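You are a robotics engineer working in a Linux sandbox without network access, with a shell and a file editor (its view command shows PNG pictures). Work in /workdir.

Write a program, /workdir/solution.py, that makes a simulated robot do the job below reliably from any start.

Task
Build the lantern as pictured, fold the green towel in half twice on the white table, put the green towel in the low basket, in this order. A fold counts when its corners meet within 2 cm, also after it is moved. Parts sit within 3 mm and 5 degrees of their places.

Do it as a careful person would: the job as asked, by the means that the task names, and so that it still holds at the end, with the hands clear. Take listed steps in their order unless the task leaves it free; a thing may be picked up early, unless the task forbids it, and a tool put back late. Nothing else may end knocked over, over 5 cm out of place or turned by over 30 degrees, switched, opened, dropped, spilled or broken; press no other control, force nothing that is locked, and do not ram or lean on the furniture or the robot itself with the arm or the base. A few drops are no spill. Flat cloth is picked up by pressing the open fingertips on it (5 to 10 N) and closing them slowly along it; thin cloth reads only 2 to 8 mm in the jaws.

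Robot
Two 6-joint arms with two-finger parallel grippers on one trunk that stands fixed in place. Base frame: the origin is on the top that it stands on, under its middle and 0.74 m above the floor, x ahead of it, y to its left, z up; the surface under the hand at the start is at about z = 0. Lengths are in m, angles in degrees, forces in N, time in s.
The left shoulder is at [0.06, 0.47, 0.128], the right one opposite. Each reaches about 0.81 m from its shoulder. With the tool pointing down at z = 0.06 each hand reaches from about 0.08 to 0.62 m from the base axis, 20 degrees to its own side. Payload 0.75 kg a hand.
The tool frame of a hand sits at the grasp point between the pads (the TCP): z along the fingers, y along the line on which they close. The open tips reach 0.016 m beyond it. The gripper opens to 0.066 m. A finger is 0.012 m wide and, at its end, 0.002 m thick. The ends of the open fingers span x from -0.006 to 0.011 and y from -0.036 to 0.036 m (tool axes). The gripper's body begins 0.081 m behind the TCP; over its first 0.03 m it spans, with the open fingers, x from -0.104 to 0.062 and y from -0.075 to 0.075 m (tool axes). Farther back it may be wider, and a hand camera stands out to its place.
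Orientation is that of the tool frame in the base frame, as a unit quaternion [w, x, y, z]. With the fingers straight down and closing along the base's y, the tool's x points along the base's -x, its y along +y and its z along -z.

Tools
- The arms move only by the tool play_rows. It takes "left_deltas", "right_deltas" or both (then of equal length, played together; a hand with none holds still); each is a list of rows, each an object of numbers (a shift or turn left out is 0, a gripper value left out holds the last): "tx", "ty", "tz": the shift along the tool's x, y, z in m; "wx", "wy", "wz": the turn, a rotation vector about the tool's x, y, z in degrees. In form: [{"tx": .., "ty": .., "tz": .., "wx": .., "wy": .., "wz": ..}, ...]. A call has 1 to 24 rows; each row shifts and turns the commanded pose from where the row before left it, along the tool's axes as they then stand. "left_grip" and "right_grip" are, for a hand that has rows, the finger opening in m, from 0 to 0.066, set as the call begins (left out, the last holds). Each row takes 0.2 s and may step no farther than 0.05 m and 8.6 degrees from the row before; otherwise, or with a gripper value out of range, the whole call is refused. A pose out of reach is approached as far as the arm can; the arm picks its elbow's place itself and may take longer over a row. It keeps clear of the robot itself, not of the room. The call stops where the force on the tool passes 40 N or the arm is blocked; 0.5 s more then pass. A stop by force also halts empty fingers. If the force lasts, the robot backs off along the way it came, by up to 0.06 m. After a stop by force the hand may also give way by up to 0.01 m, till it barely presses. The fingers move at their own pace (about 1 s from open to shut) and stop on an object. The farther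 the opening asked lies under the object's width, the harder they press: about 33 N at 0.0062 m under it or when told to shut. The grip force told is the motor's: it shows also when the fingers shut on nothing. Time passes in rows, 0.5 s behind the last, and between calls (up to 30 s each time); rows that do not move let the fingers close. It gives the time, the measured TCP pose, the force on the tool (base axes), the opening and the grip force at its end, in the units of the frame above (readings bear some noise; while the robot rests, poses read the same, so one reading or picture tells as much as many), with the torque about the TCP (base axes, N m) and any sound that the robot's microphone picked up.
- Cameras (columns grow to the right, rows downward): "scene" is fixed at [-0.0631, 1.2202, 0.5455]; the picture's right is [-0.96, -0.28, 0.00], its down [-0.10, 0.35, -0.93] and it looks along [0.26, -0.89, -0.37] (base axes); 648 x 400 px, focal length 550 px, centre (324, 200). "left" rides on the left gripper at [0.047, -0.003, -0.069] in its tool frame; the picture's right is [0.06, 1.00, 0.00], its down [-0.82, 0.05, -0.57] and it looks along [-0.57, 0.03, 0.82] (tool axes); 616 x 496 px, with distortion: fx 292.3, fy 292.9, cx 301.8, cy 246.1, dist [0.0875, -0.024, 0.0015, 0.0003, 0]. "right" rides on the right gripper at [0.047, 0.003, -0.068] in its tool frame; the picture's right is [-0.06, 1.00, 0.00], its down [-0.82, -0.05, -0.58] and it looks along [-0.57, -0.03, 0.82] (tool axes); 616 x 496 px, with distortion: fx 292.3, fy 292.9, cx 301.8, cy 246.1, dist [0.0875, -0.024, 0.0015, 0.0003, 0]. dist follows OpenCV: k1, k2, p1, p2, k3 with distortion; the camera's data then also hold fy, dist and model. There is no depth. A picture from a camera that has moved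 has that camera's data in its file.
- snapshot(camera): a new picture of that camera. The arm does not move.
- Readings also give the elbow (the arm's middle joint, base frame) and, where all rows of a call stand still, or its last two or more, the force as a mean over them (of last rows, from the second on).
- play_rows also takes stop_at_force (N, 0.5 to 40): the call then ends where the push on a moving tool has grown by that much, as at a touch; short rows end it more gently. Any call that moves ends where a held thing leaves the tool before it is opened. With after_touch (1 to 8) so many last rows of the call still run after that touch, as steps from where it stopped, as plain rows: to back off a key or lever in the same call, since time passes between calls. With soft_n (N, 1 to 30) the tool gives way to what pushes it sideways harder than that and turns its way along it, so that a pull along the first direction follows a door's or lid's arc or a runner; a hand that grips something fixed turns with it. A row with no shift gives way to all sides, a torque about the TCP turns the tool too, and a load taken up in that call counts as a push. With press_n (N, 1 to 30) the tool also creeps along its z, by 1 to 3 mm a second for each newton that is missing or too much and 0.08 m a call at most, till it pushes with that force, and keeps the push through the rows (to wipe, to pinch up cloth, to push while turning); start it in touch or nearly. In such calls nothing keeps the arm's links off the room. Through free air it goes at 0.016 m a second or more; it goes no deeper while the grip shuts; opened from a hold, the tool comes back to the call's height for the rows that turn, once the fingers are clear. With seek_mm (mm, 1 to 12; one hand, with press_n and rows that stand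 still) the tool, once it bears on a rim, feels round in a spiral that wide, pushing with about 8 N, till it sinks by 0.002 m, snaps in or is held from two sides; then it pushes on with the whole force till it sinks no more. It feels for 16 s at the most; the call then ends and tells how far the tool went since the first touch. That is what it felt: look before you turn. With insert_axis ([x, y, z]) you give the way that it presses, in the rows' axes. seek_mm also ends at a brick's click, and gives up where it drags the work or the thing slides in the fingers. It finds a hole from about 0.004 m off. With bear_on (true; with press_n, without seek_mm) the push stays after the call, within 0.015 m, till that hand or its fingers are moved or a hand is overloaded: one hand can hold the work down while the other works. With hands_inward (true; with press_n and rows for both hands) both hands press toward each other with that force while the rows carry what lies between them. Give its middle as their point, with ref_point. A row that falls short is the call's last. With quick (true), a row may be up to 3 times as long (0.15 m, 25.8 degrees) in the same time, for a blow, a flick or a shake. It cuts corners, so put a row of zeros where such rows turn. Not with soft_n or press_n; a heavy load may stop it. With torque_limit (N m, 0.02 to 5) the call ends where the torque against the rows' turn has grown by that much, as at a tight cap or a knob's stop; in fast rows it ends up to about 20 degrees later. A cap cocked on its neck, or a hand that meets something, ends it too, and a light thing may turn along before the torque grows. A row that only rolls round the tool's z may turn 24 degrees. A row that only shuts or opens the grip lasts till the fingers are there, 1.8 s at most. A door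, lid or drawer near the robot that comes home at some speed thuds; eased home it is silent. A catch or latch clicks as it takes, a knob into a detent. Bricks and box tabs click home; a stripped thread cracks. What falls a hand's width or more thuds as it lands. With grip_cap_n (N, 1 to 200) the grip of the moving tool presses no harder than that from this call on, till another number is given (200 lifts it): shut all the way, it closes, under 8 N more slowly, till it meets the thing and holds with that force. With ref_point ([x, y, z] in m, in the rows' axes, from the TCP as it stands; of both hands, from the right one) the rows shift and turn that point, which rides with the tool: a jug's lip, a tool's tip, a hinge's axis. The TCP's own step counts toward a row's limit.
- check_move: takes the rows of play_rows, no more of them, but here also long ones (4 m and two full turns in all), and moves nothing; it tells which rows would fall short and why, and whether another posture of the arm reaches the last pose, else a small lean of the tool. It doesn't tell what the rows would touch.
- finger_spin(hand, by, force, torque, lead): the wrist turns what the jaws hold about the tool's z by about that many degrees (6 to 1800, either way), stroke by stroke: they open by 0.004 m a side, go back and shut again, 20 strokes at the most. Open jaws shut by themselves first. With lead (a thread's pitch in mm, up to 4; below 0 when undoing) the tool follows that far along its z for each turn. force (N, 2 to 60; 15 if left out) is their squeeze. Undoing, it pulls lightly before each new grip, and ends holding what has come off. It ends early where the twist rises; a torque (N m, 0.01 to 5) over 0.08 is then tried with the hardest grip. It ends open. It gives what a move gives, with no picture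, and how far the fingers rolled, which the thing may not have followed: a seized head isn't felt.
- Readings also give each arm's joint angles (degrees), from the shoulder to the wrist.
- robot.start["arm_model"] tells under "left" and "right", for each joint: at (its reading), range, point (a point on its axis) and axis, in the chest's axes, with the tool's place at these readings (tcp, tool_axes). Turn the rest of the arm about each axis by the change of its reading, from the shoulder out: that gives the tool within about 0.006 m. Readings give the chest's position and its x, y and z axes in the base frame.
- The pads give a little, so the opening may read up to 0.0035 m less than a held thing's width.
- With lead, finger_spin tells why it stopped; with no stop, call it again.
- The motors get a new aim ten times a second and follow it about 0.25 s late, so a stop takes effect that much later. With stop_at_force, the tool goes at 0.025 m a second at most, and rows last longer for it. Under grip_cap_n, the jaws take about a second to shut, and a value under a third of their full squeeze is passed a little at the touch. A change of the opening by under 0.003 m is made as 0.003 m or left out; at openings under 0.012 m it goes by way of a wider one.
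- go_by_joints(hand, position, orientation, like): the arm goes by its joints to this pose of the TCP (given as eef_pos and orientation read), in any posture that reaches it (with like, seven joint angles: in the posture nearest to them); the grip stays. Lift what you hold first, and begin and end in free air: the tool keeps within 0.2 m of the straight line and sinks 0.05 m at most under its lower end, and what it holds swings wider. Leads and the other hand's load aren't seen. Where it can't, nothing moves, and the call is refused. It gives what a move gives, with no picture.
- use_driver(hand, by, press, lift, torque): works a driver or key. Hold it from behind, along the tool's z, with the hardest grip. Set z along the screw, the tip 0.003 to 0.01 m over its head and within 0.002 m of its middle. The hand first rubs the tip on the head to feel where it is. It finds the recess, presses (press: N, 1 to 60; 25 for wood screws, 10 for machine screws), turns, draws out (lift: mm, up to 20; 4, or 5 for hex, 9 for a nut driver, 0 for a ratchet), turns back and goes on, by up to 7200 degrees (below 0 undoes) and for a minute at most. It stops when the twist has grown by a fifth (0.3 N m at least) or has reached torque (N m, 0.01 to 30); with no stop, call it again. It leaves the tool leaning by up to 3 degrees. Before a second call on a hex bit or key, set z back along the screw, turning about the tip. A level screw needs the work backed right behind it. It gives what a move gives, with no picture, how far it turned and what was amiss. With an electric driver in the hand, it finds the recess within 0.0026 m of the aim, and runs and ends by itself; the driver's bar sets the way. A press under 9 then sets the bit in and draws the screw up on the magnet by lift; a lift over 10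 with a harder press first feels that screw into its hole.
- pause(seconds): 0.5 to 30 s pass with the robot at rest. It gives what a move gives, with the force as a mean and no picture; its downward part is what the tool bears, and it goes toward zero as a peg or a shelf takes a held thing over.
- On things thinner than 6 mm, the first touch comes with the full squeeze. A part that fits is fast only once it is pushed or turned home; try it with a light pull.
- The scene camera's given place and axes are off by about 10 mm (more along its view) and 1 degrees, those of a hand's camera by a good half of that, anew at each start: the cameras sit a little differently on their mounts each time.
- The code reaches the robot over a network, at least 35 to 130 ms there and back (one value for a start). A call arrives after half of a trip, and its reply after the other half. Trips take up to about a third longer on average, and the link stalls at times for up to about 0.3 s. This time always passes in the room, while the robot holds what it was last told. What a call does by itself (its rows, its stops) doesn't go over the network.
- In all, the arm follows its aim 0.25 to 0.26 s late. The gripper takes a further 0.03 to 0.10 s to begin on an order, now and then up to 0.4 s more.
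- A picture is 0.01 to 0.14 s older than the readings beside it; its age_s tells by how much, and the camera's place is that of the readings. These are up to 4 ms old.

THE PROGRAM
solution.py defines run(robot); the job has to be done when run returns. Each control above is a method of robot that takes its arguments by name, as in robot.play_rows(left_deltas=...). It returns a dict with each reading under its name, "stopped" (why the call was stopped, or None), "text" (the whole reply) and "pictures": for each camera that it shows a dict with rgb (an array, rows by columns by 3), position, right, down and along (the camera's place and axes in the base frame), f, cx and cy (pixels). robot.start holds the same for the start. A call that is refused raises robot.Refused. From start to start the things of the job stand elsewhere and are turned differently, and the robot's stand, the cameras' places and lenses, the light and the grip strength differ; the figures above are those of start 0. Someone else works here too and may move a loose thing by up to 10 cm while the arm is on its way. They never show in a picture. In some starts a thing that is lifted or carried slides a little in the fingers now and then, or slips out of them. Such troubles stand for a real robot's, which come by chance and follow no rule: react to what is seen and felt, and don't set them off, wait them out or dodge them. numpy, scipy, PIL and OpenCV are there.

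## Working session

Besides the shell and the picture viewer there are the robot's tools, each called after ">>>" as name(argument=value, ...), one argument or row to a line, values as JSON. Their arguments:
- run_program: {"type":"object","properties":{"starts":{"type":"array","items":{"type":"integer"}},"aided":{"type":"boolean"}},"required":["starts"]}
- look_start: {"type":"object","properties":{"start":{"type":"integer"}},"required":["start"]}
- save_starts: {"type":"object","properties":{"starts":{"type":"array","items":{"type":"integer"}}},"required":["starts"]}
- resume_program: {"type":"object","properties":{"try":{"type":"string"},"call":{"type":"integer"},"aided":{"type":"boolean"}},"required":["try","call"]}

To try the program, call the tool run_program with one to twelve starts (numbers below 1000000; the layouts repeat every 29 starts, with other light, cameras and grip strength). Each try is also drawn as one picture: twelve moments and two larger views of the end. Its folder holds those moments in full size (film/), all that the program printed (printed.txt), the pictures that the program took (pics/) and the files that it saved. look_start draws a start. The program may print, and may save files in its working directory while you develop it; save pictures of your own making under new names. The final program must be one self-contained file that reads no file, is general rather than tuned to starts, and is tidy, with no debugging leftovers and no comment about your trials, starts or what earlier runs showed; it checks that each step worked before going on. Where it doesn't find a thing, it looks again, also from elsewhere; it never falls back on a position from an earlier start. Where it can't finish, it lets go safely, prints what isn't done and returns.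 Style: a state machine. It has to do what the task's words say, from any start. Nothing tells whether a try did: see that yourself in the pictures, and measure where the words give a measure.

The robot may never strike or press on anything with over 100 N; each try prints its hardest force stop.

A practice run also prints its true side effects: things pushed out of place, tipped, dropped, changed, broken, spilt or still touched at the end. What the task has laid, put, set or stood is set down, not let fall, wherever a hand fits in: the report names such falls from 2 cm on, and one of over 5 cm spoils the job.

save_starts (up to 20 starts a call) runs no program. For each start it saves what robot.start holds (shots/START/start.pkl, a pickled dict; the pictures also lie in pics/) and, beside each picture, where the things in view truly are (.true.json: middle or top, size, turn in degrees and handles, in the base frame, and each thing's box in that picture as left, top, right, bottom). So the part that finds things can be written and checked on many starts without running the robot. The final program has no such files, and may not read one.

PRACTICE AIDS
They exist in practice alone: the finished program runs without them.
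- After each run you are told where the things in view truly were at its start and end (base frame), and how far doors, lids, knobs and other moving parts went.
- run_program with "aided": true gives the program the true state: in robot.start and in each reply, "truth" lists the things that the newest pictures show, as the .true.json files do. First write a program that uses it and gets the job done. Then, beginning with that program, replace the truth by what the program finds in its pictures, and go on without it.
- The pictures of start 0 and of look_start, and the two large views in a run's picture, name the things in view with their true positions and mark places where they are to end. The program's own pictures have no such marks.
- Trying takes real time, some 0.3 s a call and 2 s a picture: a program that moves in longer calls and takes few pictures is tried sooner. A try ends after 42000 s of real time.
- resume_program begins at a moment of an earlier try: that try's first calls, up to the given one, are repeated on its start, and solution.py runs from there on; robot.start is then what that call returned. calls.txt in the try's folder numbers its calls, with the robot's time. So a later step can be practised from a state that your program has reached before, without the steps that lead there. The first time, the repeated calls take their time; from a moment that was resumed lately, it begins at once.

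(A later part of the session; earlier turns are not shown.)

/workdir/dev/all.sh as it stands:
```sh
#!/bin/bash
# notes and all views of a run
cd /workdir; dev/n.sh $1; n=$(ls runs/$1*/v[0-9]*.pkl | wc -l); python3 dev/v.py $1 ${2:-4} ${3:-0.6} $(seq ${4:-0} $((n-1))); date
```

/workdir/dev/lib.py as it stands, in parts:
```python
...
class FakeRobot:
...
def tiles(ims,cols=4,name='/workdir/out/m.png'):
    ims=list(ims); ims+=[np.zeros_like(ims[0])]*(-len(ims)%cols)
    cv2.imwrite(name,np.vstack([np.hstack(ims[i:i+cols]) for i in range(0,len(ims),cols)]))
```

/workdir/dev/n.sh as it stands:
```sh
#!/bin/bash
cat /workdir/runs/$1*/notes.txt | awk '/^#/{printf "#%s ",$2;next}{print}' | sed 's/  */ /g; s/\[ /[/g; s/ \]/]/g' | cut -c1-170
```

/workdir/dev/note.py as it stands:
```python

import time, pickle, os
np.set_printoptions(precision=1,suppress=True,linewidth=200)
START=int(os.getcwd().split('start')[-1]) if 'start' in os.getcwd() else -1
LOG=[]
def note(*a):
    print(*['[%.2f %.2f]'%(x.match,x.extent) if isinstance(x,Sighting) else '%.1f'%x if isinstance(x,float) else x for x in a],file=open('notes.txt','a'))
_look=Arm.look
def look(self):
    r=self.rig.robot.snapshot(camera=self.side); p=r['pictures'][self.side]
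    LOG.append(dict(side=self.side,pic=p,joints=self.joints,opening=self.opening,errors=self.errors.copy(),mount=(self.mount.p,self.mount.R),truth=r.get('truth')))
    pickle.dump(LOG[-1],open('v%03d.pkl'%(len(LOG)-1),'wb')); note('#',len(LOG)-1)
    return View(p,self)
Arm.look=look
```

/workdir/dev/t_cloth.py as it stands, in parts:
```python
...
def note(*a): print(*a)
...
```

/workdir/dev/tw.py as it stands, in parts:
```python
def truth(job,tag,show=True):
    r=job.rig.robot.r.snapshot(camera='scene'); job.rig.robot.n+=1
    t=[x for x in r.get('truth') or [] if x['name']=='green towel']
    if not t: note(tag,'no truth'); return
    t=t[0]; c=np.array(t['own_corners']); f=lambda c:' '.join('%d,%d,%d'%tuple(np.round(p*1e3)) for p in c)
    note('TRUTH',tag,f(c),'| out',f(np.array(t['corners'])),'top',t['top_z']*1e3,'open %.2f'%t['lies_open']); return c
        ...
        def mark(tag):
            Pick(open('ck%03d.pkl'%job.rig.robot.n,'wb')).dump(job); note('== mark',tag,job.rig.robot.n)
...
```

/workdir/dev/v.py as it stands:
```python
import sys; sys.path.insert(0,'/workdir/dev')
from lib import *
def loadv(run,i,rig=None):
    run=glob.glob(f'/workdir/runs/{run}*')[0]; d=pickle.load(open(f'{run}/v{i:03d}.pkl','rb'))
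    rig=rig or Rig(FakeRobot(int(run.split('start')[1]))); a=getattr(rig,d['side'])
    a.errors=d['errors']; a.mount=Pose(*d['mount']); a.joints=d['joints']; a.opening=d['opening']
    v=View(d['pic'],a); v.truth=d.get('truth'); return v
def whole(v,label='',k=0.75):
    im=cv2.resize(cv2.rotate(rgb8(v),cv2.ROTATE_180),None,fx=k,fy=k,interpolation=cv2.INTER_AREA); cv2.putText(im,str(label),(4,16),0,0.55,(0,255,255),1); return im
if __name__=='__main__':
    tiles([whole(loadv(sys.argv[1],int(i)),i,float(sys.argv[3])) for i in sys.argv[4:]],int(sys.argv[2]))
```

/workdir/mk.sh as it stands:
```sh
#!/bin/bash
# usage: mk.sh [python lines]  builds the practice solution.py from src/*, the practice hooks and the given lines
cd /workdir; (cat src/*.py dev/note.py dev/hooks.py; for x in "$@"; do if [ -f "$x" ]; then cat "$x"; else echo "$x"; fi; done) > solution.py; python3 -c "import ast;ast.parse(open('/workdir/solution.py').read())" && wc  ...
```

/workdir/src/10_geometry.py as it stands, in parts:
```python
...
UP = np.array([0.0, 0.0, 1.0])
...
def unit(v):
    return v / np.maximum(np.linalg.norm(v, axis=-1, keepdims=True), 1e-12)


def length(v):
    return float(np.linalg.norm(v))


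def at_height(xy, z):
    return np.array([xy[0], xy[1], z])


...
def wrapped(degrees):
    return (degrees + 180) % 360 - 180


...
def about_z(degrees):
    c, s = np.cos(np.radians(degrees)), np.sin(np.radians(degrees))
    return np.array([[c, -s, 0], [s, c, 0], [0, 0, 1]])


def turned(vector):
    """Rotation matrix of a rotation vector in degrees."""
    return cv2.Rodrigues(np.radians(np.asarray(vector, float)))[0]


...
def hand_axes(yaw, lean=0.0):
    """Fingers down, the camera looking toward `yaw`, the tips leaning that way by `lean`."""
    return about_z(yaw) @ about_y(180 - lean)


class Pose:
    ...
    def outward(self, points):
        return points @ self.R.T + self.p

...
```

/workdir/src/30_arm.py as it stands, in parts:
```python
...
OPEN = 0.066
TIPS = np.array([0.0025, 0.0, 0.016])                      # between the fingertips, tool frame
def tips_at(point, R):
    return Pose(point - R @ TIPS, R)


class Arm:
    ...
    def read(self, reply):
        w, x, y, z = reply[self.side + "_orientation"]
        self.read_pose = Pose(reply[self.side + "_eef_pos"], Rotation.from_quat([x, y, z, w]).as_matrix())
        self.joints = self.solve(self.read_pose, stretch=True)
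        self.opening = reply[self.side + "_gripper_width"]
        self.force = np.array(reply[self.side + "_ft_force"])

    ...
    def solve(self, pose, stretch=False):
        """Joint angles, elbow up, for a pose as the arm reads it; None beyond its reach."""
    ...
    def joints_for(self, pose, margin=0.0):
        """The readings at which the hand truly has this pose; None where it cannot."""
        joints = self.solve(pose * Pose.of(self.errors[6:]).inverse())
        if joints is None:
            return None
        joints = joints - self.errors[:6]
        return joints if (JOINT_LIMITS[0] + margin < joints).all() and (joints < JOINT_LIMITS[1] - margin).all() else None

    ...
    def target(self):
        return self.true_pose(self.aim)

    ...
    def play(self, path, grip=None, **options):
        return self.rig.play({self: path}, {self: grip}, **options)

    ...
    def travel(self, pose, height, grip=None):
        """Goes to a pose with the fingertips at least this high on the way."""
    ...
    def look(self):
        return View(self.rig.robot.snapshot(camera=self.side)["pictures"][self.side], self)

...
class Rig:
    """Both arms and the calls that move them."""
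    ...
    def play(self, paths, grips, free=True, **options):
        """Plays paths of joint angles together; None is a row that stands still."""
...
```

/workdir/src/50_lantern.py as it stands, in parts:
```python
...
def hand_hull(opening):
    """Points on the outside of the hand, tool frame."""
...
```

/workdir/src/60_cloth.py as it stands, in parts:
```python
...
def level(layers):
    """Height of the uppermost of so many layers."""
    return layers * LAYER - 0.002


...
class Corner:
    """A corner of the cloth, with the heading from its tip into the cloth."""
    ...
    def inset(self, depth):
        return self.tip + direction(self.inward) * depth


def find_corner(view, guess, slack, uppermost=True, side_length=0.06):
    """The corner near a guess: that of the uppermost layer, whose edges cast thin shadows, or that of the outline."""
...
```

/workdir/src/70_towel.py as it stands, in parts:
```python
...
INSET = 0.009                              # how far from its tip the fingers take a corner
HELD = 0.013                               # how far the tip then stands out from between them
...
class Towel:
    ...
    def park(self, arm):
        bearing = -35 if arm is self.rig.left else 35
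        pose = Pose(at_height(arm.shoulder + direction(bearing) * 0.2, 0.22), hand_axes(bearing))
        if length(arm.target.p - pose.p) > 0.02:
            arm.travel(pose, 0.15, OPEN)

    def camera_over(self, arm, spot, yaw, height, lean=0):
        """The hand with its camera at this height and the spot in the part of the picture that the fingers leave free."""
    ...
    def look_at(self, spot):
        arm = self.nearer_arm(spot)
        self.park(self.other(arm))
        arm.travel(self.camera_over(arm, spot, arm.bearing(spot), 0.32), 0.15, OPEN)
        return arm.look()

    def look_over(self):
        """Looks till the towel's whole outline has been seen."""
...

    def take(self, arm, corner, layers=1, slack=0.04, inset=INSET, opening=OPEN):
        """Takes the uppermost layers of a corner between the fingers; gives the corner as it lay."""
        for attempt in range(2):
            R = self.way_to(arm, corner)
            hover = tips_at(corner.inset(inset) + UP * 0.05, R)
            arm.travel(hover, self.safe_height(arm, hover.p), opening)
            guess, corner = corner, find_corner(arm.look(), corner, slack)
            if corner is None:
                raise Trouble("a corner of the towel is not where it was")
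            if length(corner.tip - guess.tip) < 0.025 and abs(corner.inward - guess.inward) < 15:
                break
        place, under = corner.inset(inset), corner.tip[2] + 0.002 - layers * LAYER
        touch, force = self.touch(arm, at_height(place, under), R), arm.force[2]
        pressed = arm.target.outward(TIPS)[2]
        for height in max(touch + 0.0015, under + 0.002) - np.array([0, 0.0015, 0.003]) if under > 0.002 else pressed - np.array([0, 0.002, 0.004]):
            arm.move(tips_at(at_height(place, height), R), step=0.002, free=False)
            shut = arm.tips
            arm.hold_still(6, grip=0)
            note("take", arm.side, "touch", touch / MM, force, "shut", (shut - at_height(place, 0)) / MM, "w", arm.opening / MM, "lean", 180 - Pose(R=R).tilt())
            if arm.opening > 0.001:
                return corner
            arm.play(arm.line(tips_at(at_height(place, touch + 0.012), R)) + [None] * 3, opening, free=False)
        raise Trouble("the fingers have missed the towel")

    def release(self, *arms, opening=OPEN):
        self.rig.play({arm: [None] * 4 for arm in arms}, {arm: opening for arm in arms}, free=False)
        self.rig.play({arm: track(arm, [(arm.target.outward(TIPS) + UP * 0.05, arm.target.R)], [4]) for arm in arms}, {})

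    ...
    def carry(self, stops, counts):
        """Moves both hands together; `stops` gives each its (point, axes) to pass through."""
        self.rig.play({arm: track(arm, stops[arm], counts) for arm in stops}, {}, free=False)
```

```bash
cd /workdir && dev/n.sh 045 | grep -v '^way'; python3 dev/v.py 045 3 0.7 4 5 6 11 12 13
```

```text
#0 corner [472.9 137.3] 278.0 200.0 0.93 0.69
take left touch -0.5 11.3 shut [-2. -0.5 4.4] w 3.6 lean 0.0
#1 corner [198.7 103.9] 355.5 271.5 0.73 0.76
take right touch 1.0 9.0 shut [0.3 1.4 6.8] w 2.3 lean 6.0
TRUTH taken 192,106,19 465,142,12 467,144,4 178,103,3 | out 178,103,3 213,-116,16 509,-67,14 467,144,4 top 24.0 open 0.51
#2 corner [477.9 140.3] 279.5 186.5 0.99 1.00
#3 corner [187.7 99.9] 369.0 276.0 0.99 1.00
TRUTH apex 210,-100,200 494,-53,190 467,145,4 177,102,5 | out 177,102,5 216,-139,14 509,-73,10 467,145,4 top 201.0 open 0.57
[496.4 -67.3 189.3] [222. -106.6 188.1] [-9.3 9.8 -3.4] [3. 6.3 0.]
TRUTH down 187,97,31 470,142,21 466,151,4 176,102,5 | out 176,102,5 217,-120,13 511,-62,11 466,151,4 top 32.0 open 0.52
[2.4 -1. 17.2] [2.2 -1.3 19.6] [9. -9.4 -1.2] [-1.3 -11. -1.1] 2.6 2.3
TRUTH released 190,101,17 456,144,11 466,151,4 176,102,3 | out 176,102,3 218,-120,12 511,-65,7 466,151,4 top 26.0 open 0.52
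#4 corner [474.9 148.3] 281.0 188.0 0.70 0.56
err left [-3. 8. 5.]
#5 corner [204.7 94.9] 370.5 265.5 0.69 0.75
err right [17. -5. 5.]
#6 == mark relaid 315
#7 corner [473.9 149.3] 282.5 189.5 0.66 0.58
take left touch -0.7 9.5 shut [-0.6 0.4 6.] w 2.0 lean 0.0
#8 corner [206.7 97.9] 360.0 264.0 0.80 0.69
take right touch 3.8 6.4 shut [1.8 0.2 12.4] w 3.3 lean 3.0
TRUTH taken 193,105,21 459,142,16 465,152,4 177,104,3 | out 177,104,3 216,-112,18 511,-66,7 465,152,4 top 30.0 open 0.52
#9 corner [475.9 147.3] 281.0 188.0 0.99 1.00
#10 corner [185.7 99.9] 370.5 277.5 0.99 1.00
TRUTH apex 199,-96,197 490,-57,194 465,152,4 176,103,5 | out 176,103,5 213,-130,155 507,-77,23 465,152,4 top 206.0 open 0.57
[502.7 -62.1 189.6] [220.3 -107.5 189.5] [-9.2 11.3 -2.5] [3.4 6.7 0.3]
TRUTH down 172,99,32 460,135,22 465,152,4 176,103,6 | out 172,99,32 214,-111,18 509,-68,12 465,152,4 top 37.0 open 0.52
[3.3 -2.7 16.1] [-0.6 -4.3 24.9] [8.7 -9. -1.1] [-0.9 -11.8 -1.] 1.7 3.3
TRUTH released 176,102,31 456,150,9 466,152,3 175,103,3 | out 175,103,3 214,-112,18 509,-68,11 466,152,3 top 31.0 open 0.52
#11 corner [463.9 144.3] 279.5 192.5 0.86 0.68
err left [-12. -3. 5.]
#12 corner [197.7 98.9] 360.0 273.0 0.63 0.69
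err right [12. -1. 5.]
#13 == mark relaid 349
== end None call 349 real 0
```

View /workdir/out/m.png

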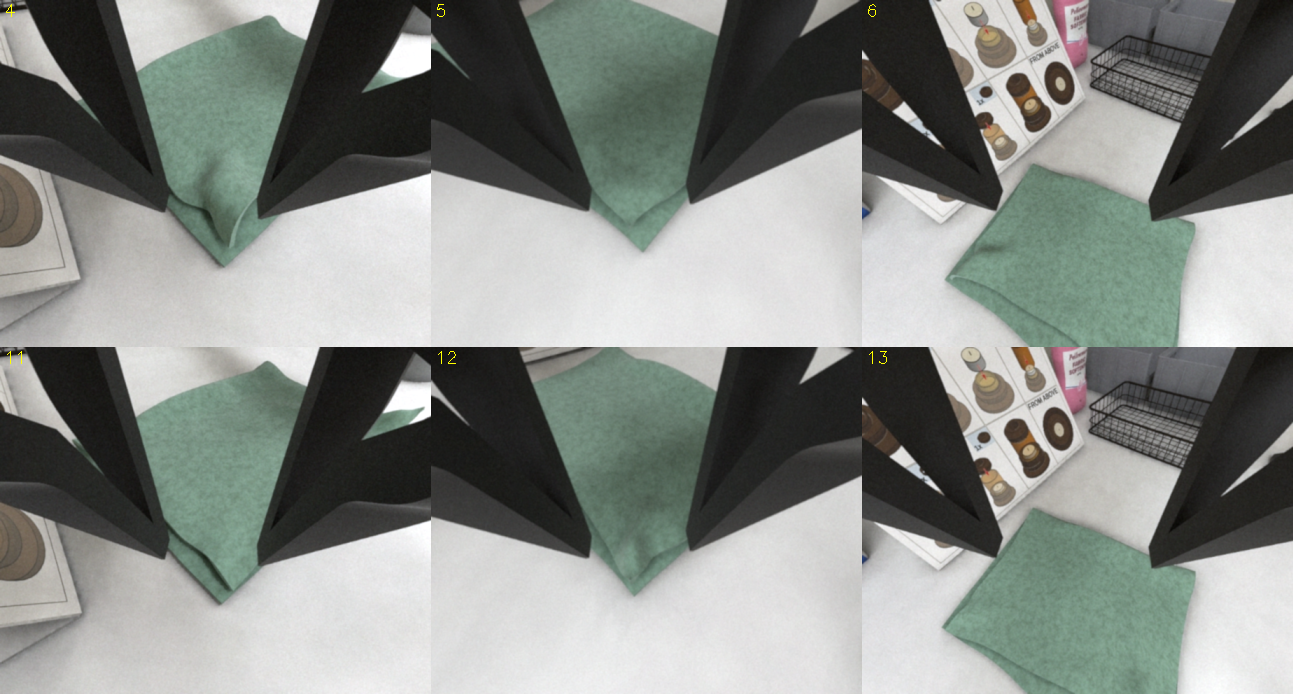

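```bash
cd /workdir && python3 - <<'E'
s=open('src/70_towel.py').read()
s=s.replace("def take(self, arm, corner, layers=1, slack=0.04, inset=INSET, opening=OPEN):","def take(self, arm, corner, layers=1, slack=0.04, inset=INSET, opening=OPEN, uppermost=True):")
s=s.replace("find_corner(arm.look(), corner, slack)\n","find_corner(arm.look(), corner, slack, uppermost)\n")
open('src/70_towel.py','w').write(s)
E
cat >> dev/relay.py <<'E'
def fold2(job,T,L,R,got,goals,spin,pitch,bias=0.01,apex=0.125,end=(0.0,0.035),held=0.013):
    v=unit(at_height(goals[L].tip-goals[R].tip,0)); u=np.cross(UP,v); out={L:v,R:-v}
    Rs={a:a.target.R for a in (L,R)}
    g={a:at_height(goals[a].tip,0)-(u+out[a])*held/2**.5 for a in (L,R)}
    def ax(a,share): return turned(v*(-pitch)*share)@about_z(spin*share*(1 if a is L else -1))@Rs[a]
    T.carry({a:[(g[a]-u*(apex-bias+0.025)+UP*apex,ax(a,0.6))] for a in (L,R)},[9]); truth(job,'apex')
    T.carry({a:[(g[a]-u*(apex-bias)+UP*apex,ax(a,0.7)),(g[a]-u*(0.055-bias)+UP*0.055,ax(a,1)),(g[a]-u*end[0]+UP*end[1],ax(a,1))] for a in (L,R)},[2,6,4]); truth(job,'down'); note((L.tips-g[L])*1e3,(R.tips-g[R])*1e3,L.force,R.force,L.opening*1e3,R.opening*1e3)
    L.look(); R.look()
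    T.release(L,R,opening=0.05); truth(job,'released')
def sideviews(job,T,L,R,goals):
    T.park(R); L.travel(T.camera_over(L,goals[L].tip+[0.03,-0.02,0],-70,0.13,20),0.15,OPEN); L.look(); T.park(L)
    R.travel(T.camera_over(R,goals[R].tip+[0.03,0.02,0],70,0.13,20),0.15,OPEN); R.look(); T.look_at(np.array([0.27,-0.01,0]))
E
cat > dev/e9.py <<'E'
RESUME=('044_start107',282)
@experiment
def PATCH(job,T,L,R,mark):
    T.spots=[np.array([0.36,0.02,0]),np.array([0.34,-0.02,0])]
    c=T.look_over().corners; T.park(R)
    got={L:T.take(L,job.tops[L],2,0.02,0.010)}
    got[R]=T.take(R,Corner(at_height(c[1].tip,level(2)),c[1].inward),2,0.03,0.014,uppermost=False); L.look(); R.look()
    job.got=got; job.goals={L:job.bottoms[R],R:c[0]}; truth(job,'taken'); mark('taken2')
    fold2(job,T,L,R,got,job.goals,45,0); mark('fold2')
    sideviews(job,T,L,R,job.goals)
E
./mk.sh dev/tw.py dev/relay.py dev/e9.py
```

```text
1697 solution.py
```

>>> resume_program(
  try="044_start107",
  call=282,
  aided=true,
)

```text
start 107: the program ran to its end; ended at 510 s after 45 calls; force stops 0; side effects: none; picture: runs/046_start107/film.png
truly, at the start (base frame, m): lantern foot middle [0.299, 0.406, 0.015], turned 133.0 degrees; lantern cup middle [0.338, 0.16, 0.007], turned 165.0 degrees; lantern tealight middle [0.367, 0.3, 0.009], turned 78.0 degrees; lantern glass middle [0.567, 0.192, 0.035], turned 173.0 degrees; lantern band middle [0.455, 0.354, 0.008], turned 94.0 degrees; lantern crown middle [0.441, 0.171, 0.013], turned -93.0 degrees; green towel middle [0.384, -0.1, 0.004], its own corners [[0.233, -0.323, 0.003], [0.384, -0.21, 0.008], [0.521, 0.132, 0.003], [0.42, -0.044, 0.008]], 82% lying open; white table top [0.35, -0.1, 0.0], turned -90.0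 degrees; low basket top [0.397, -0.458, 0.004], turned -91.0 degrees; leaflet middle [0.645, -0.099, 0.133], turned -88.0 degrees; laundry powder box middle [0.7, 0.25, 0.118], turned -90.0 degrees; low basket middle [0.397, -0.458, 0.034], turned -91.0 degrees
truly, at the end (base frame, m): lantern foot middle [0.3, 0.405, 0.015], turned 133.0 degrees; lantern glass middle [0.3, 0.405, 0.059], turned -157.0 degrees; lantern band middle [0.3, 0.404, 0.032], turned 98.0 degrees; lantern crown middle [0.299, 0.405, 0.1], turned -61.0 degrees; green towel middle [0.237, 0.003, 0.013], its own corners [[0.171, 0.109, 0.016], [0.133, 0.096, 0.003], [0.154, 0.078, 0.025], [0.164, 0.107, 0.003]], 28% lying open; white table top [0.35, -0.1, 0.0], turned -90.0 degrees; low basket top [0.397, -0.458, 0.004], turned -91.0 degrees; leaflet middle [0.645, -0.099, 0.133], turned -88.0 degrees
```

```bash
cd /workdir && dev/all.sh 046 4 0.6
```

```text
#0 #1 #2 spread 683.6 [218.2 -122.4] [516.4 -83.7] [477.8 140.4] [185.7 101.9]
way left 0.0 0 0 0
#3 corner [472.9 137.3] 278.0 200.0 0.93 0.70
take left touch -0.4 10.2 shut [0.7 -0.9 -0.5] w 6.9 lean 0.0
way right 0.0 0 10 -15
#4 corner [517.4 -77.7] 549.5 459.5 1.00 0.96
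take right touch 0.2 6.6 shut [-0.3 1.3 0.2] w 6.6 lean 15.0
#5 #6 TRUTH taken 192,109,17 464,141,9 463,141,3 186,108,3 | out 186,108,3 214,-116,15 503,-64,4 464,141,9 top 24.0 open 0.48
== mark taken2 310
TRUTH apex 186,108,17 329,128,131 331,128,126 180,106,3 | out 180,106,3 211,-117,15 357,-92,6 331,128,126 top 141.0 open 0.29
TRUTH down 170,108,17 190,105,44 193,105,39 164,107,3 | out 164,107,3 188,-117,8 317,-99,21 292,128,4 top 54.0 open 0.25
[5.1 0.1 34.5] [-3.8 1.4 31.9] [3.6 -4.7 2.4] [1.2 7.1 -2.1] 6.3 2.6
#7 #8 TRUTH released 171,109,16 133,96,3 154,78,26 164,107,3 | out 133,96,3 188,-117,8 319,-99,19 293,128,4 top 44.0 open 0.28
== mark fold2 319
#9 #10 #11 == end None call 327 real 0
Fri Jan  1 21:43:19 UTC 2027
```

View /workdir/out/m.png

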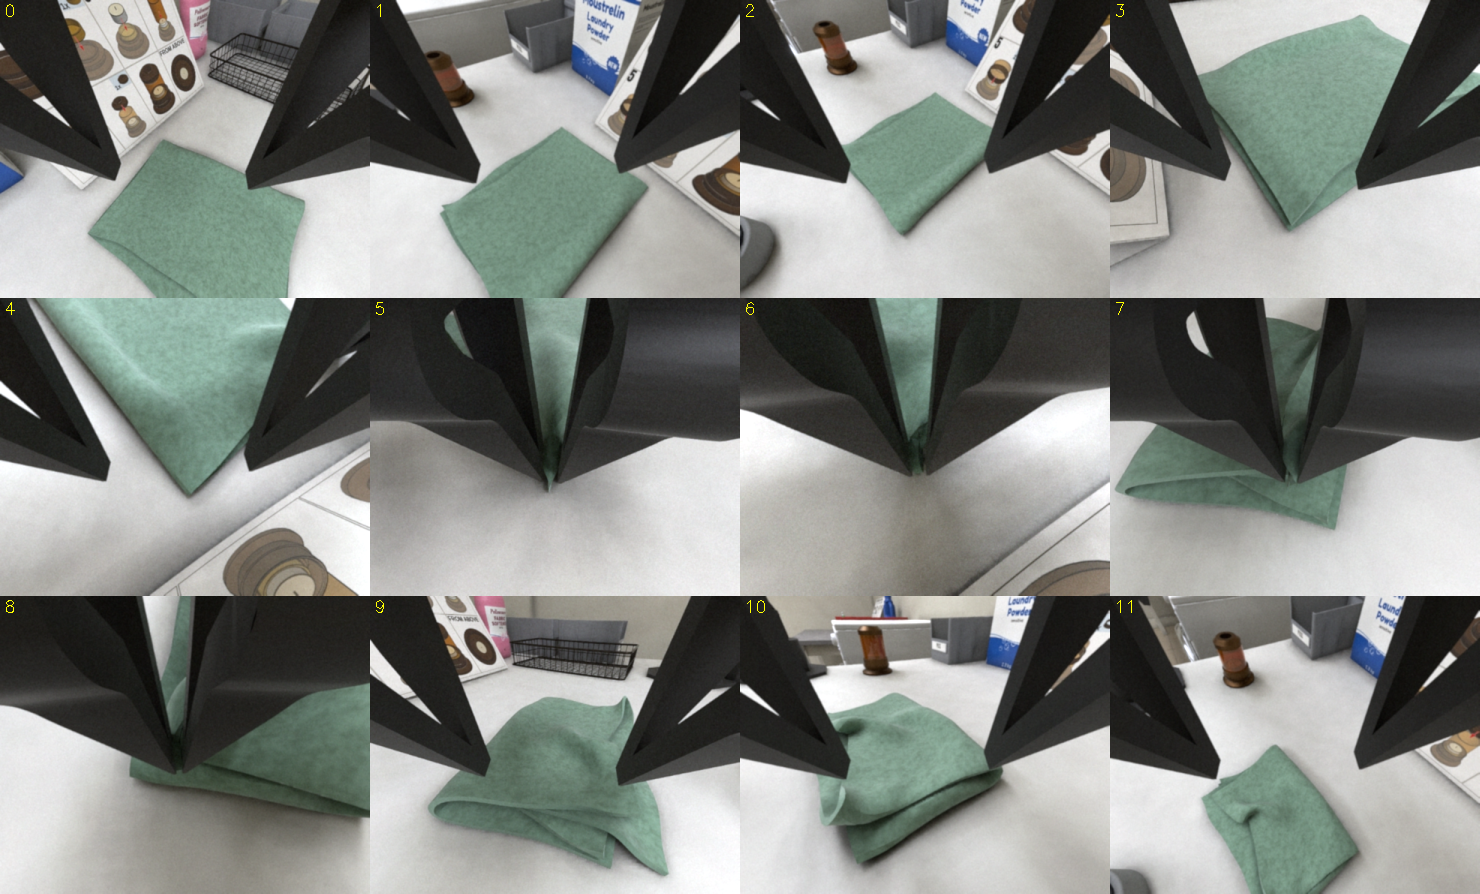

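```bash
cd /workdir && cat >> dev/relay.py <<'E'
def hangfold(job,T,L,R,got,top=0.33,x0=0.17,touch=0.275,trail=0.05,half=0.15,look=True):
    span=length((got[L].inset(HELD)-got[R].inset(HELD))[:2]); y=(got[L].tip[1]+got[R].tip[1])/2
    Rs={a:about_z(wrapped((-45 if a is L else 45)-got[a].inward))@a.target.R for a in (L,R)}
    def st(*pts): return {a:[(np.array([x,y+(span/2 if a is L else -span/2),z]),Rs[a]) for x,z in pts] for a in (L,R)}
    T.carry(st((x0+0.02,0.1),(x0,top),(x0,top)),[5,10,3]); truth(job,'hanging')
    T.carry(st((x0+trail,touch),(x0+trail+0.05,touch-0.03)),[5,4]); truth(job,'trailing')
    xa=x0+trail+0.05+(touch-0.03-half)
    T.carry(st((xa,half)),[7]); truth(job,'apex'); 
    vs={a:a.look() for a in (L,R)}
    T.carry(st((xa-half+0.07,0.08)),[6]); truth(job,'mid')
    vs={a:a.look() for a in (L,R)}
    return Rs,vs
E
cat > dev/e9.py <<'E'
RESUME=('044_start107',282)
@experiment
def PATCH(job,T,L,R,mark):
    T.park(R)
    got={L:T.take(L,job.tops[R],2,0.02,0.010)}
    got[R]=T.take(R,Corner([0.218,-0.122,level(2)],50),2,0.03,0.014,uppermost=False)
    job.got=got; truth(job,'taken'); mark('taken2')
    hangfold(job,T,L,R,got); mark('mid')
E
./mk.sh dev/tw.py dev/relay.py dev/e9.py
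cat > dev/sc.py <<'E'
import sys,glob,cv2,numpy as np
sys.path.insert(0,'/workdir/dev')
from lib import tiles
fs=sorted(glob.glob('/workdir/runs/%s*/pics/*scene.png'%sys.argv[1])); a=int(sys.argv[3]) if len(sys.argv)>3 else 0; b=int(sys.argv[4]) if len(sys.argv)>4 else 99
print([f.split('/')[-1][:3] for f in fs][a:b])
tiles([cv2.resize(cv2.imread(f)[20:260,230:470],None,fx=1.5,fy=1.5,interpolation=cv2.INTER_CUBIC) for f in fs[a:b]],int(sys.argv[2]))
E
```

```text
1707 solution.py
```

>>> resume_program(
  try="044_start107",
  call=282,
  aided=true,
)

```text
start 107: the program ran to its end; ended at 481 s after 30 calls; force stops 0; side effects: fresh towel is still touched; picture: runs/047_start107/film.png
truly, at the start (base frame, m): lantern foot middle [0.299, 0.406, 0.015], turned 133.0 degrees; lantern cup middle [0.338, 0.16, 0.007], turned 165.0 degrees; lantern tealight middle [0.367, 0.3, 0.009], turned 78.0 degrees; lantern glass middle [0.567, 0.192, 0.035], turned 173.0 degrees; lantern band middle [0.455, 0.354, 0.008], turned 94.0 degrees; lantern crown middle [0.441, 0.171, 0.013], turned -93.0 degrees; green towel middle [0.384, -0.1, 0.004], its own corners [[0.233, -0.323, 0.003], [0.384, -0.21, 0.008], [0.521, 0.132, 0.003], [0.42, -0.044, 0.008]], 82% lying open; white table top [0.35, -0.1, 0.0], turned -90.0 degrees; low basket top [0.397, -0.458, 0.004], turned -91.0 degrees; leaflet middle [0.645, -0.099, 0.133], turned -88.0 degrees; laundry powder box middle [0.7, 0.25, 0.118], turned -90.0 degrees; low basket middle [0.397, -0.458, 0.034], turned -91.0 degrees
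truly, at the end (base frame, m): lantern foot middle [0.3, 0.405, 0.015], turned 133.0 degrees; lantern glass middle [0.3, 0.405, 0.059], turned -157.0 degrees; lantern band middle [0.3, 0.404, 0.032], turned 98.0 degrees; lantern crown middle [0.299, 0.405, 0.1], turned -61.0 degrees; green towel middle [0.319, 0.002, 0.029], its own corners [[0.271, 0.096, 0.108], [0.29, 0.123, 0.003], [0.22, 0.105, 0.003], [0.27, 0.099, 0.081]], 29% lying open; white table top [0.35, -0.1, 0.0], turned -90.0 degrees; low basket top [0.397, -0.458, 0.004], turned -91.0 degrees; leaflet middle [0.645, -0.099, 0.133], turned -88.0 degrees; low basket middle [0.397, -0.458, 0.034], turned -91.0 degrees
```

```bash
cd /workdir && dev/all.sh 047 3 0.6; cp out/m.png out/m1.png; ls runs/047*/pics | head -20; python3 dev/sc.py 047 4; python3 -c "
import cv2,numpy as np
a,b=cv2.imread('out/m1.png'),cv2.imread('out/m.png'); w=max(a.shape[1],b.shape[1]); f=lambda i:np.pad(i,((0,0),(0,w-i.shape[1]),(0,0)))
cv2.imwrite('out/m.png',np.vstack([f(a),f(b)]))"
```

```text
way left 0.0 0 0 0
#0 corner [199.7 100.9] 355.5 268.5 0.81 0.78
take left touch -0.2 10.5 shut [-0.2 -0. -0.1] w 3.6 lean 0.0
way right 0.0 0 0 12
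#1 corner [218. -122.] 95 8 0.99 0.96
take right touch 1.3 16.7 shut [0.1 1.1 1.3] w 2.3 lean 12.0
TRUTH taken 193,97,29 459,145,9 459,148,3 193,99,2 | out 193,99,2 215,-108,16 506,-77,3 459,148,3 top 35.0 open 0.49
== mark taken2 300
TRUTH hanging 156,96,357 153,112,93 127,105,76 155,99,330 | out 127,105,76 158,-114,343 204,-101,60 161,110,110 top 362.0 open 0.10
TRUTH trailing 256,97,272 285,122,7 213,106,3 255,99,245 | out 213,106,3 240,-99,17 302,-100,73 292,118,23 top 277.0 open 0.15
TRUTH apex 352,97,180 290,123,5 220,105,3 351,100,153 | out 220,105,3 248,-101,20 389,-106,112 389,106,26 top 185.0 open 0.29
#2 #3 TRUTH mid 271,96,108 290,123,3 220,105,3 270,99,81 | out 220,105,3 248,-101,20 383,-103,7 398,106,10 top 112.0 open 0.29
#4 #5 == mark mid 312
== end None call 312 real 0
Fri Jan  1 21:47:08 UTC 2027
330_right.json
330_right.png
335_left.json
335_left.png
343_right.json
343_right.png
349_scene.json
349_scene.png
351_scene.json
351_scene.png
353_scene.json
353_scene.png
355_scene.json
355_scene.png
356_left.json
356_left.png
357_right.json
357_right.png
359_scene.json
359_scene.png
['349', '351', '353', '355', '359']
```

View /workdir/out/m.png

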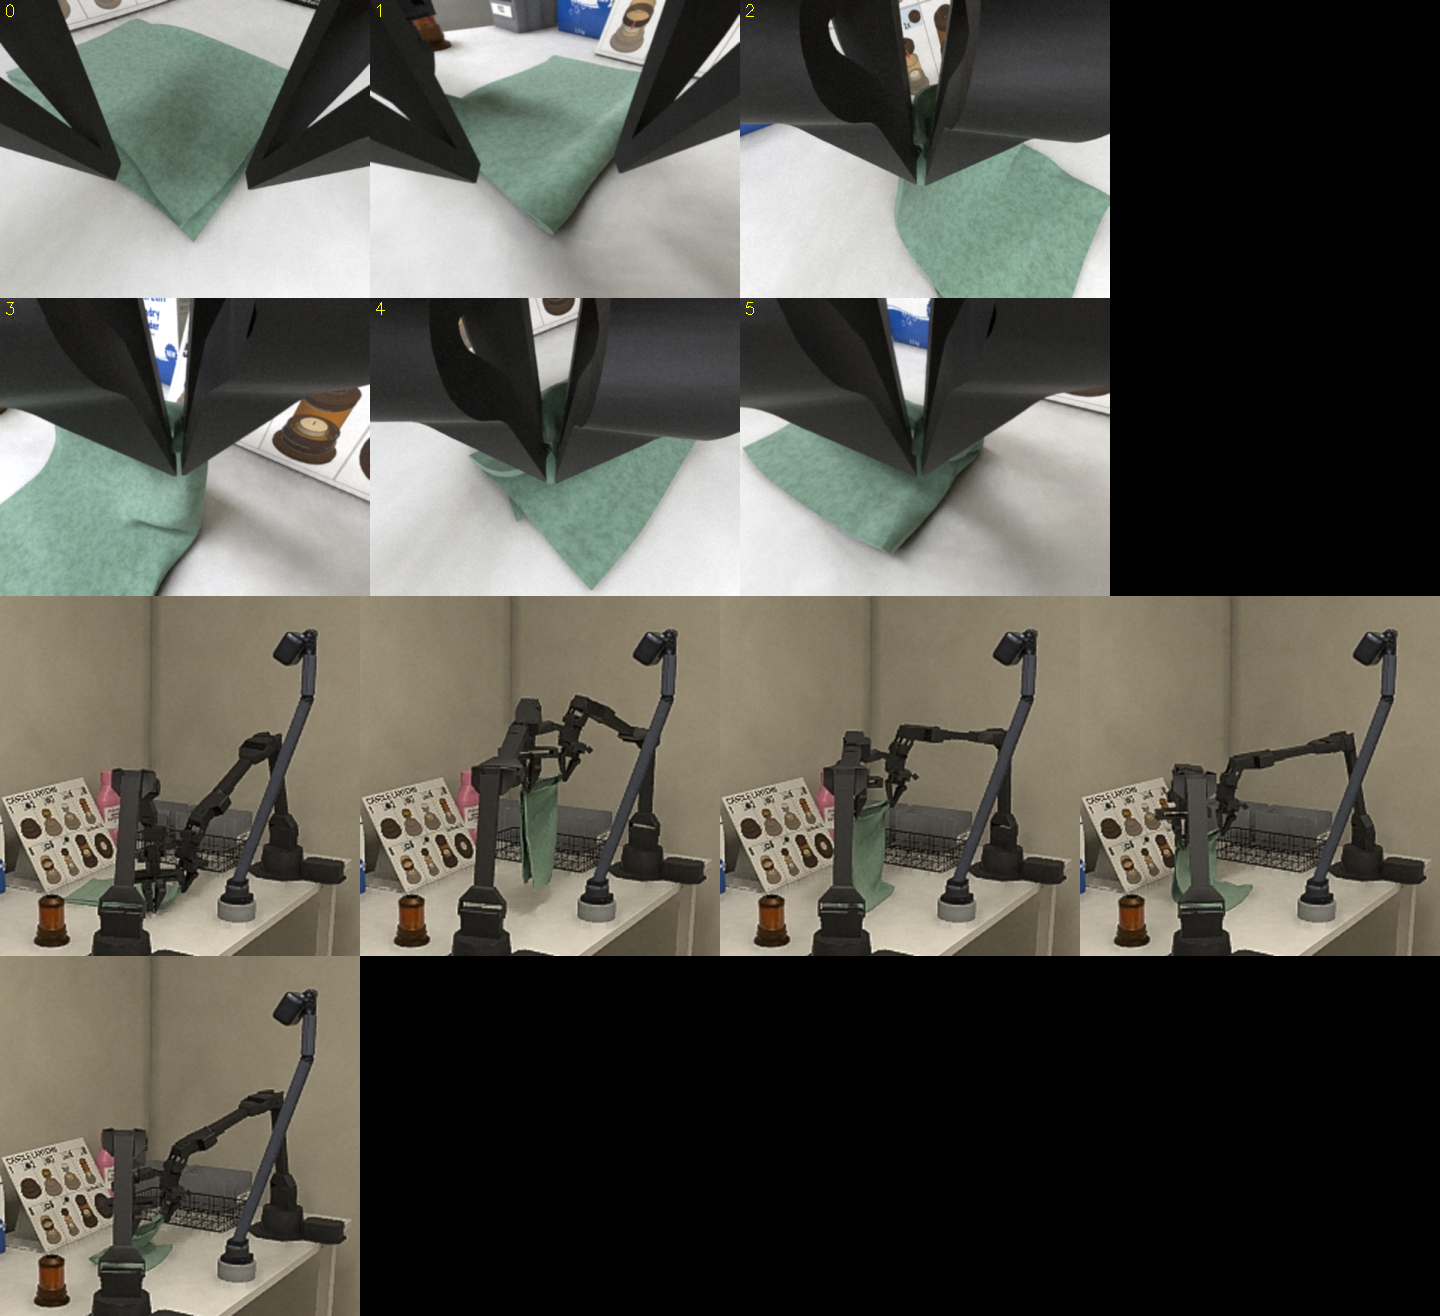

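```bash
cd /workdir && cat dev/lib.py && cat > dev/t_roll.py <<'E'
import sys; sys.path.insert(0,'/workdir/dev')
from lib import *
np.set_printoptions(precision=0,suppress=True,linewidth=200)
rig=Rig(FakeRobot(20))
for a,sg in ((rig.left,1),(rig.right,-1)):
  for name,x0,x1,d in (('near->far',0.18,0.45,1),('far->near',0.46,0.19,-1)):
    for roll0,l0,l1 in ((0,42,52),(180,36,60)):
      for az1 in (0,20):
        print(a.side,name,roll0,az1)
        out=[]
        for t,z in ((0,0.0),(0.25,0.08),(0.5,0.13),(0.75,0.09),(1,0.04)):
            az=-sg*90+sg*d*(30*(1-t)-az1*t)
            R=hand_axes(az,l0+(l1-l0)*t)@about_z(roll0-sg*d*180*t)
            p=tips_at(np.array([x0+(x1-x0)*t,sg*0.105,z]),R); q=a.solve(p)
            P=p.outward(hand_hull(0.066 if t==0 else 0))
            out.append('%s z%.0f w%.0f'%(None if q is None else q[2:],P[30:,2].min()*1e3,(0.545+0.3*P[:,2]-P[:,0]).min()*1e3))
        print('  ',' '.join(out))
E
python3 dev/t_roll.py | sed 's/\. */ /g; s/  */ /g'
```

```text
"""Loads src/* as a module-like namespace for offline work."""
import glob,pickle,sys,numpy as np
for _f in sorted(glob.glob('/workdir/src/*.py')):
    exec(compile(open(_f).read(),_f,'exec'),globals())
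np.set_printoptions(precision=2,suppress=True,linewidth=200)
class FakeRobot:
    def __init__(s,n): s.start=pickle.load(open(f'/workdir/shots/{n%29}/start.pkl','rb'))
def rgb8(v,gain=0.8): return np.ascontiguousarray((np.clip(v.light*gain,0,1)**(1/2.2)*255).astype(np.uint8)[...,::-1])
def overlay(v,items,others=None,zoom=3,size=None):
    """items: [(shape,pose)] -> rotated crop round the first"""
    im=cv2.resize(rgb8(v),None,fx=zoom,fy=zoom,interpolation=cv2.INTER_CUBIC); box=None
    for sh,p in items:
        o=Outline(v,sh,p,{k:q for k,q in (others or {}).items() if k is not sh}); ok=v.shows(o.pixels)
        for q,k in zip(o.pixels,ok): cv2.circle(im,tuple(np.int32((q+0.5)*zoom*8-4)),8,(0,255,0) if k else (255,0,0),-1,cv2.LINE_AA,3)
        if box is None: box=(o.pixels.min(0)+o.pixels.max(0))/2; half=size or max(60,int(np.ptp(o.pixels,axis=0).max()*0.65))
    c=cv2.getRectSubPix(im,(2*half*zoom,2*half*zoom),tuple(map(float,box*zoom)))
    return cv2.resize(cv2.rotate(c,cv2.ROTATE_180),(400,400),interpolation=cv2.INTER_AREA)
def tiles(ims,cols=4,name='/workdir/out/m.png'):
    ims=list(ims); ims+=[np.zeros_like(ims[0])]*(-len(ims)%cols)
    cv2.imwrite(name,np.vstack([np.hstack(ims[i:i+cols]) for i in range(0,len(ims),cols)]))
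left near->far 0 0
 [ 143 127 16 -143 ] z15 w332 [136 -49 7 9 ] z92 w279 [124 -55 27 -17 ] z141 w203 [114 -69 38 -34 ] z82 w118 [ 99 -70 49 -68 ] z16 w41
left near->far 0 20
 [ 143 127 16 -143 ] z15 w332 [135 -63 12 29 ] z92 w274 [120 -57 38 -5 ] z141 w185 [105 -62 53 -30 ] z82 w89 [ 82 -58 68 -67 ] z16 w12
left near->far 180 0
 [140 91 10 74 ] z16 w332 [135 -29 9 169 ] z90 w299 [125 -58 26 166 ] z139 w237 [117 -79 39 155 ] z85 w145 [101 -81 53 123 ] z24 w38
left near->far 180 20
 [140 91 10 74 ] z16 w332 [ 134 -48 13 -167 ] z90 w291 [121 -60 37 177 ] z139 w222 [108 -68 54 157 ] z85 w124 [ 83 -66 72 119 ] z24 w8
left far->near 0 0
 [ 69 -44 73 110 ] z15 w-9 [ 92 -50 66 150 ] z92 w101 [ 109 -55 58 -171 ] z141 w189 [ 129 -72 41 -116 ] z82 w239 [ 145 -117 30 -37 ] z16 w301
left far->near 0 20
 [ 69 -44 73 110 ] z15 w-9 [ 96 -51 61 148 ] z92 w106 [ 114 -57 48 -177 ] z141 w200 [ 135 -83 25 -120 ] z82 w263 [149 178 21 1 ] z16 w340
left far->near 180 0
 [ 69 -38 71 -74 ] z16 w-7 [ 91 -47 65 -32 ] z90 w59 [108 -56 58 10 ] z139 w147 [130 -80 43 73 ] z85 w234 [ 148 -129 41 157 ] z24 w298
left far->near 180 20
 [ 69 -38 71 -74 ] z16 w-7 [ 94 -48 61 -35 ] z90 w65 [114 -58 48 5 ] z139 w159 [137 -96 28 75 ] z85 w259 [ 152 179 36 -179 ] z24 w337
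right near->far 0 0
 [ 143 -127 16 143 ] z15 w332 [136 49 7 -9 ] z92 w279 [124 55 27 17 ] z141 w203 [114 69 38 34 ] z82 w118 [99 70 49 68 ] z16 w41
right near->far 0 20
 [ 143 -127 16 143 ] z15 w332 [135 63 12 -29 ] z92 w274 [120 57 38 5 ] z141 w185 [105 62 53 30 ] z82 w89 [82 58 68 67 ] z16 w12
right near->far 180 0
 [140 -91 10 -74 ] z16 w332 [ 135 29 9 -169 ] z90 w299 [ 125 58 26 -166 ] z139 w237 [ 117 79 39 -155 ] z85 w145 [ 101 81 53 -123 ] z24 w38
right near->far 180 20
 [140 -91 10 -74 ] z16 w332 [134 48 13 167 ] z90 w291 [ 121 60 37 -177 ] z139 w222 [ 108 68 54 -157 ] z85 w124 [ 83 66 72 -119 ] z24 w8
right far->near 0 0
 [ 69 44 73 -110 ] z15 w-9 [ 92 50 66 -150 ] z92 w101 [109 55 58 171 ] z141 w189 [129 72 41 116 ] z82 w239 [145 117 30 37 ] z16 w301
right far->near 0 20
 [ 69 44 73 -110 ] z15 w-9 [ 96 51 61 -148 ] z92 w106 [114 57 48 177 ] z141 w200 [135 83 25 120 ] z82 w263 [ 149 -178 21 -1 ] z16 w340
right far->near 180 0
 [69 38 71 74 ] z16 w-7 [91 47 65 32 ] z90 w59 [108 56 58 -10 ] z139 w147 [130 80 43 -73 ] z85 w234 [ 148 129 41 -157 ] z24 w298
right far->near 180 20
 [69 38 71 74 ] z16 w-7 [94 48 61 35 ] z90 w65 [114 58 48 -5 ] z139 w159 [137 96 28 -75 ] z85 w259 [ 152 -179 36 179 ] z24 w337
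```

```bash
cd /workdir && cat >> dev/relay.py <<'E'
def rolled(a,L,d,t,l0,l1,az0,az1=0,roll0=0):
    sg=1 if a is L else -1
    return hand_axes(az0+(-sg*90-sg*d*az1-az0)*t,l0+(l1-l0)*t)@about_z(roll0-sg*d*180*t)
def rollfold(job,T,L,R,goals,ways,l1=52,bias=0.01,apex=0.125,end=(0.0,0.038),held=(0.009,0.014),look=True):
    v=unit(at_height(goals[L].tip-goals[R].tip,0)); u=np.cross(v,UP); out={L:v,R:-v}
    g={a:at_height(goals[a].tip,0)-u*held[0]-out[a]*held[1] for a in (L,R)}
    def ax(a,t): return rolled(a,L,1,t,ways[a][1],l1,ways[a][0])
    s0={a:at_height(a.tips,0) for a in (L,R)}; ap={a:g[a]-u*(apex-bias+0.02) for a in (L,R)}
    T.carry({a:[((s0[a]+ap[a])/2+UP*apex*0.6,ax(a,0.25)),(ap[a]+UP*apex,ax(a,0.5))] for a in (L,R)},[7,7]); truth(job,'apex')
    T.carry({a:[(g[a]-u*(apex-bias)+UP*apex,ax(a,0.6)),(g[a]-u*(0.055-bias)+UP*0.055,ax(a,0.9)),(g[a]-u*end[0]+UP*end[1],ax(a,1))] for a in (L,R)},[3,8,4]); truth(job,'down'); note((L.tips-g[L])*1e3,(R.tips-g[R])*1e3,L.force,R.force,L.opening*1e3,R.opening*1e3)
    L.look(); R.look()
    T.rig.play({a:[None]*4 for a in (L,R)},{a:0.04 for a in (L,R)},free=False)
    T.carry({a:[(a.target.outward(TIPS)+UP*0.04+out[a]*0.03,a.target.R)] for a in (L,R)},[4]); truth(job,'released')
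E
cat > dev/e9.py <<'E'
RESUME=('044_start107',282)
@experiment
def PATCH(job,T,L,R,mark):
    T.park(R); ways={}
    def way(a,c):
        sg=1 if a is L else -1; az=c.inward-sg*10
        for l in range(42,0,-2):
            if all(a.joints_for(tips_at(c.inset(0.01)+UP*z+np.array([x,0,0]),rolled(a,L,1,t,l,52,az)),4) is not None for x,z,t in ((0,0,0),(0,0.05,0),(0.03,0.035,0.12),(0.06,0.075,0.25),(0.09,0.1,0.37))): break
        ways[a]=(az,l); note('way',az,l); return hand_axes(az,l)
    T.way_to=way
    try:
        got={L:T.take(L,job.tops[R],2,0.02,0.010)}
        got[R]=T.take(R,Corner([0.218,-0.122,level(2)],50),2,0.03,0.014,uppermost=False)
    finally: del T.way_to
    job.got=got; job.ways=ways; job.goals={L:job.bottoms[L],R:Corner([0.5174,-0.0777,0],145)}; truth(job,'taken'); mark('taken2')
    rollfold(job,T,L,R,job.goals,ways); mark('fold2')
    T.park(R); L.travel(T.camera_over(L,np.array([0.42,0.11,0]),-90,0.13,20),0.15,OPEN); L.look(); T.park(L)
    R.travel(T.camera_over(R,np.array([0.45,-0.07,0]),90,0.13,20),0.15,OPEN); R.look(); T.look_at(np.array([0.41,0.01,0]))
E
./mk.sh dev/tw.py dev/relay.py dev/e9.py
```

```text
1730 solution.py
```

>>> resume_program(
  try="044_start107",
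  call=282,
  aided=true,
)

```text
start 107: the program ran to its end; ended at 470 s after 18 calls; force stops 0; side effects: fresh towel is still touched; picture: runs/048_start107/film.png
truly, at the start (base frame, m): lantern foot middle [0.299, 0.406, 0.015], turned 133.0 degrees; lantern cup middle [0.338, 0.16, 0.007], turned 165.0 degrees; lantern tealight middle [0.367, 0.3, 0.009], turned 78.0 degrees; lantern glass middle [0.567, 0.192, 0.035], turned 173.0 degrees; lantern band middle [0.455, 0.354, 0.008], turned 94.0 degrees; lantern crown middle [0.441, 0.171, 0.013], turned -93.0 degrees; green towel middle [0.384, -0.1, 0.004], its own corners [[0.233, -0.323, 0.003], [0.384, -0.21, 0.008], [0.521, 0.132, 0.003], [0.42, -0.044, 0.008]], 82% lying open; white table top [0.35, -0.1, 0.0], turned -90.0 degrees; low basket top [0.397, -0.458, 0.004], turned -91.0 degrees; leaflet middle [0.645, -0.099, 0.133], turned -88.0 degrees; laundry powder box middle [0.7, 0.25, 0.118], turned -90.0 degrees; low basket middle [0.397, -0.458, 0.034], turned -91.0 degrees
truly, at the end (base frame, m): lantern foot middle [0.3, 0.405, 0.015], turned 133.0 degrees; lantern glass middle [0.3, 0.405, 0.059], turned -157.0 degrees; lantern band middle [0.3, 0.404, 0.032], turned 98.0 degrees; lantern crown middle [0.299, 0.405, 0.1], turned -61.0 degrees; green towel middle [0.379, 0.015, 0.037], its own corners [[0.421, 0.03, 0.013], [0.442, 0.152, 0.009], [0.44, 0.154, 0.003], [0.336, 0.1, 0.129]], 29% lying open; white table top [0.35, -0.1, 0.0], turned -90.0 degrees; low basket top [0.397, -0.458, 0.004], turned -91.0 degrees; leaflet middle [0.645, -0.099, 0.133], turned -88.0 degrees; low basket middle [0.397, -0.458, 0.034], turned -91.0 degrees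; laundry powder box middle [0.7, 0.25, 0.118], turned -90.0 degrees
```

```bash
cd /workdir && dev/all.sh 048 4 0.6
```

```text
way 303.5 20
#0 corner [197.7 100.9] 355.5 271.5 0.83 0.83
take left touch 1.7 12.7 shut [-0.7 -0.8 1.7] w 3.6 lean 20.0
way 60 28
#1 corner [218. -123.] 98 8 0.98 0.92
take right touch 2.9 17.2 shut [-0.6 0.1 2.9] w 4.0 lean 28.0
TRUTH taken 190,99,34 442,152,9 440,155,3 190,100,5 | out 190,100,5 216,-115,15 503,-67,3 440,155,3 top 34.0 open 0.48
== mark taken2 298
TRUTH apex 421,30,13 442,152,9 440,154,3 336,100,129 | out 304,128,18 346,-95,36 504,-66,3 440,154,3 top 140.0 open 0.29
TROUBLE the left hand cannot reach [0.4 0.1 0.1]
== end None call 300 real 0
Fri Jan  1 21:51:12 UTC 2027
```

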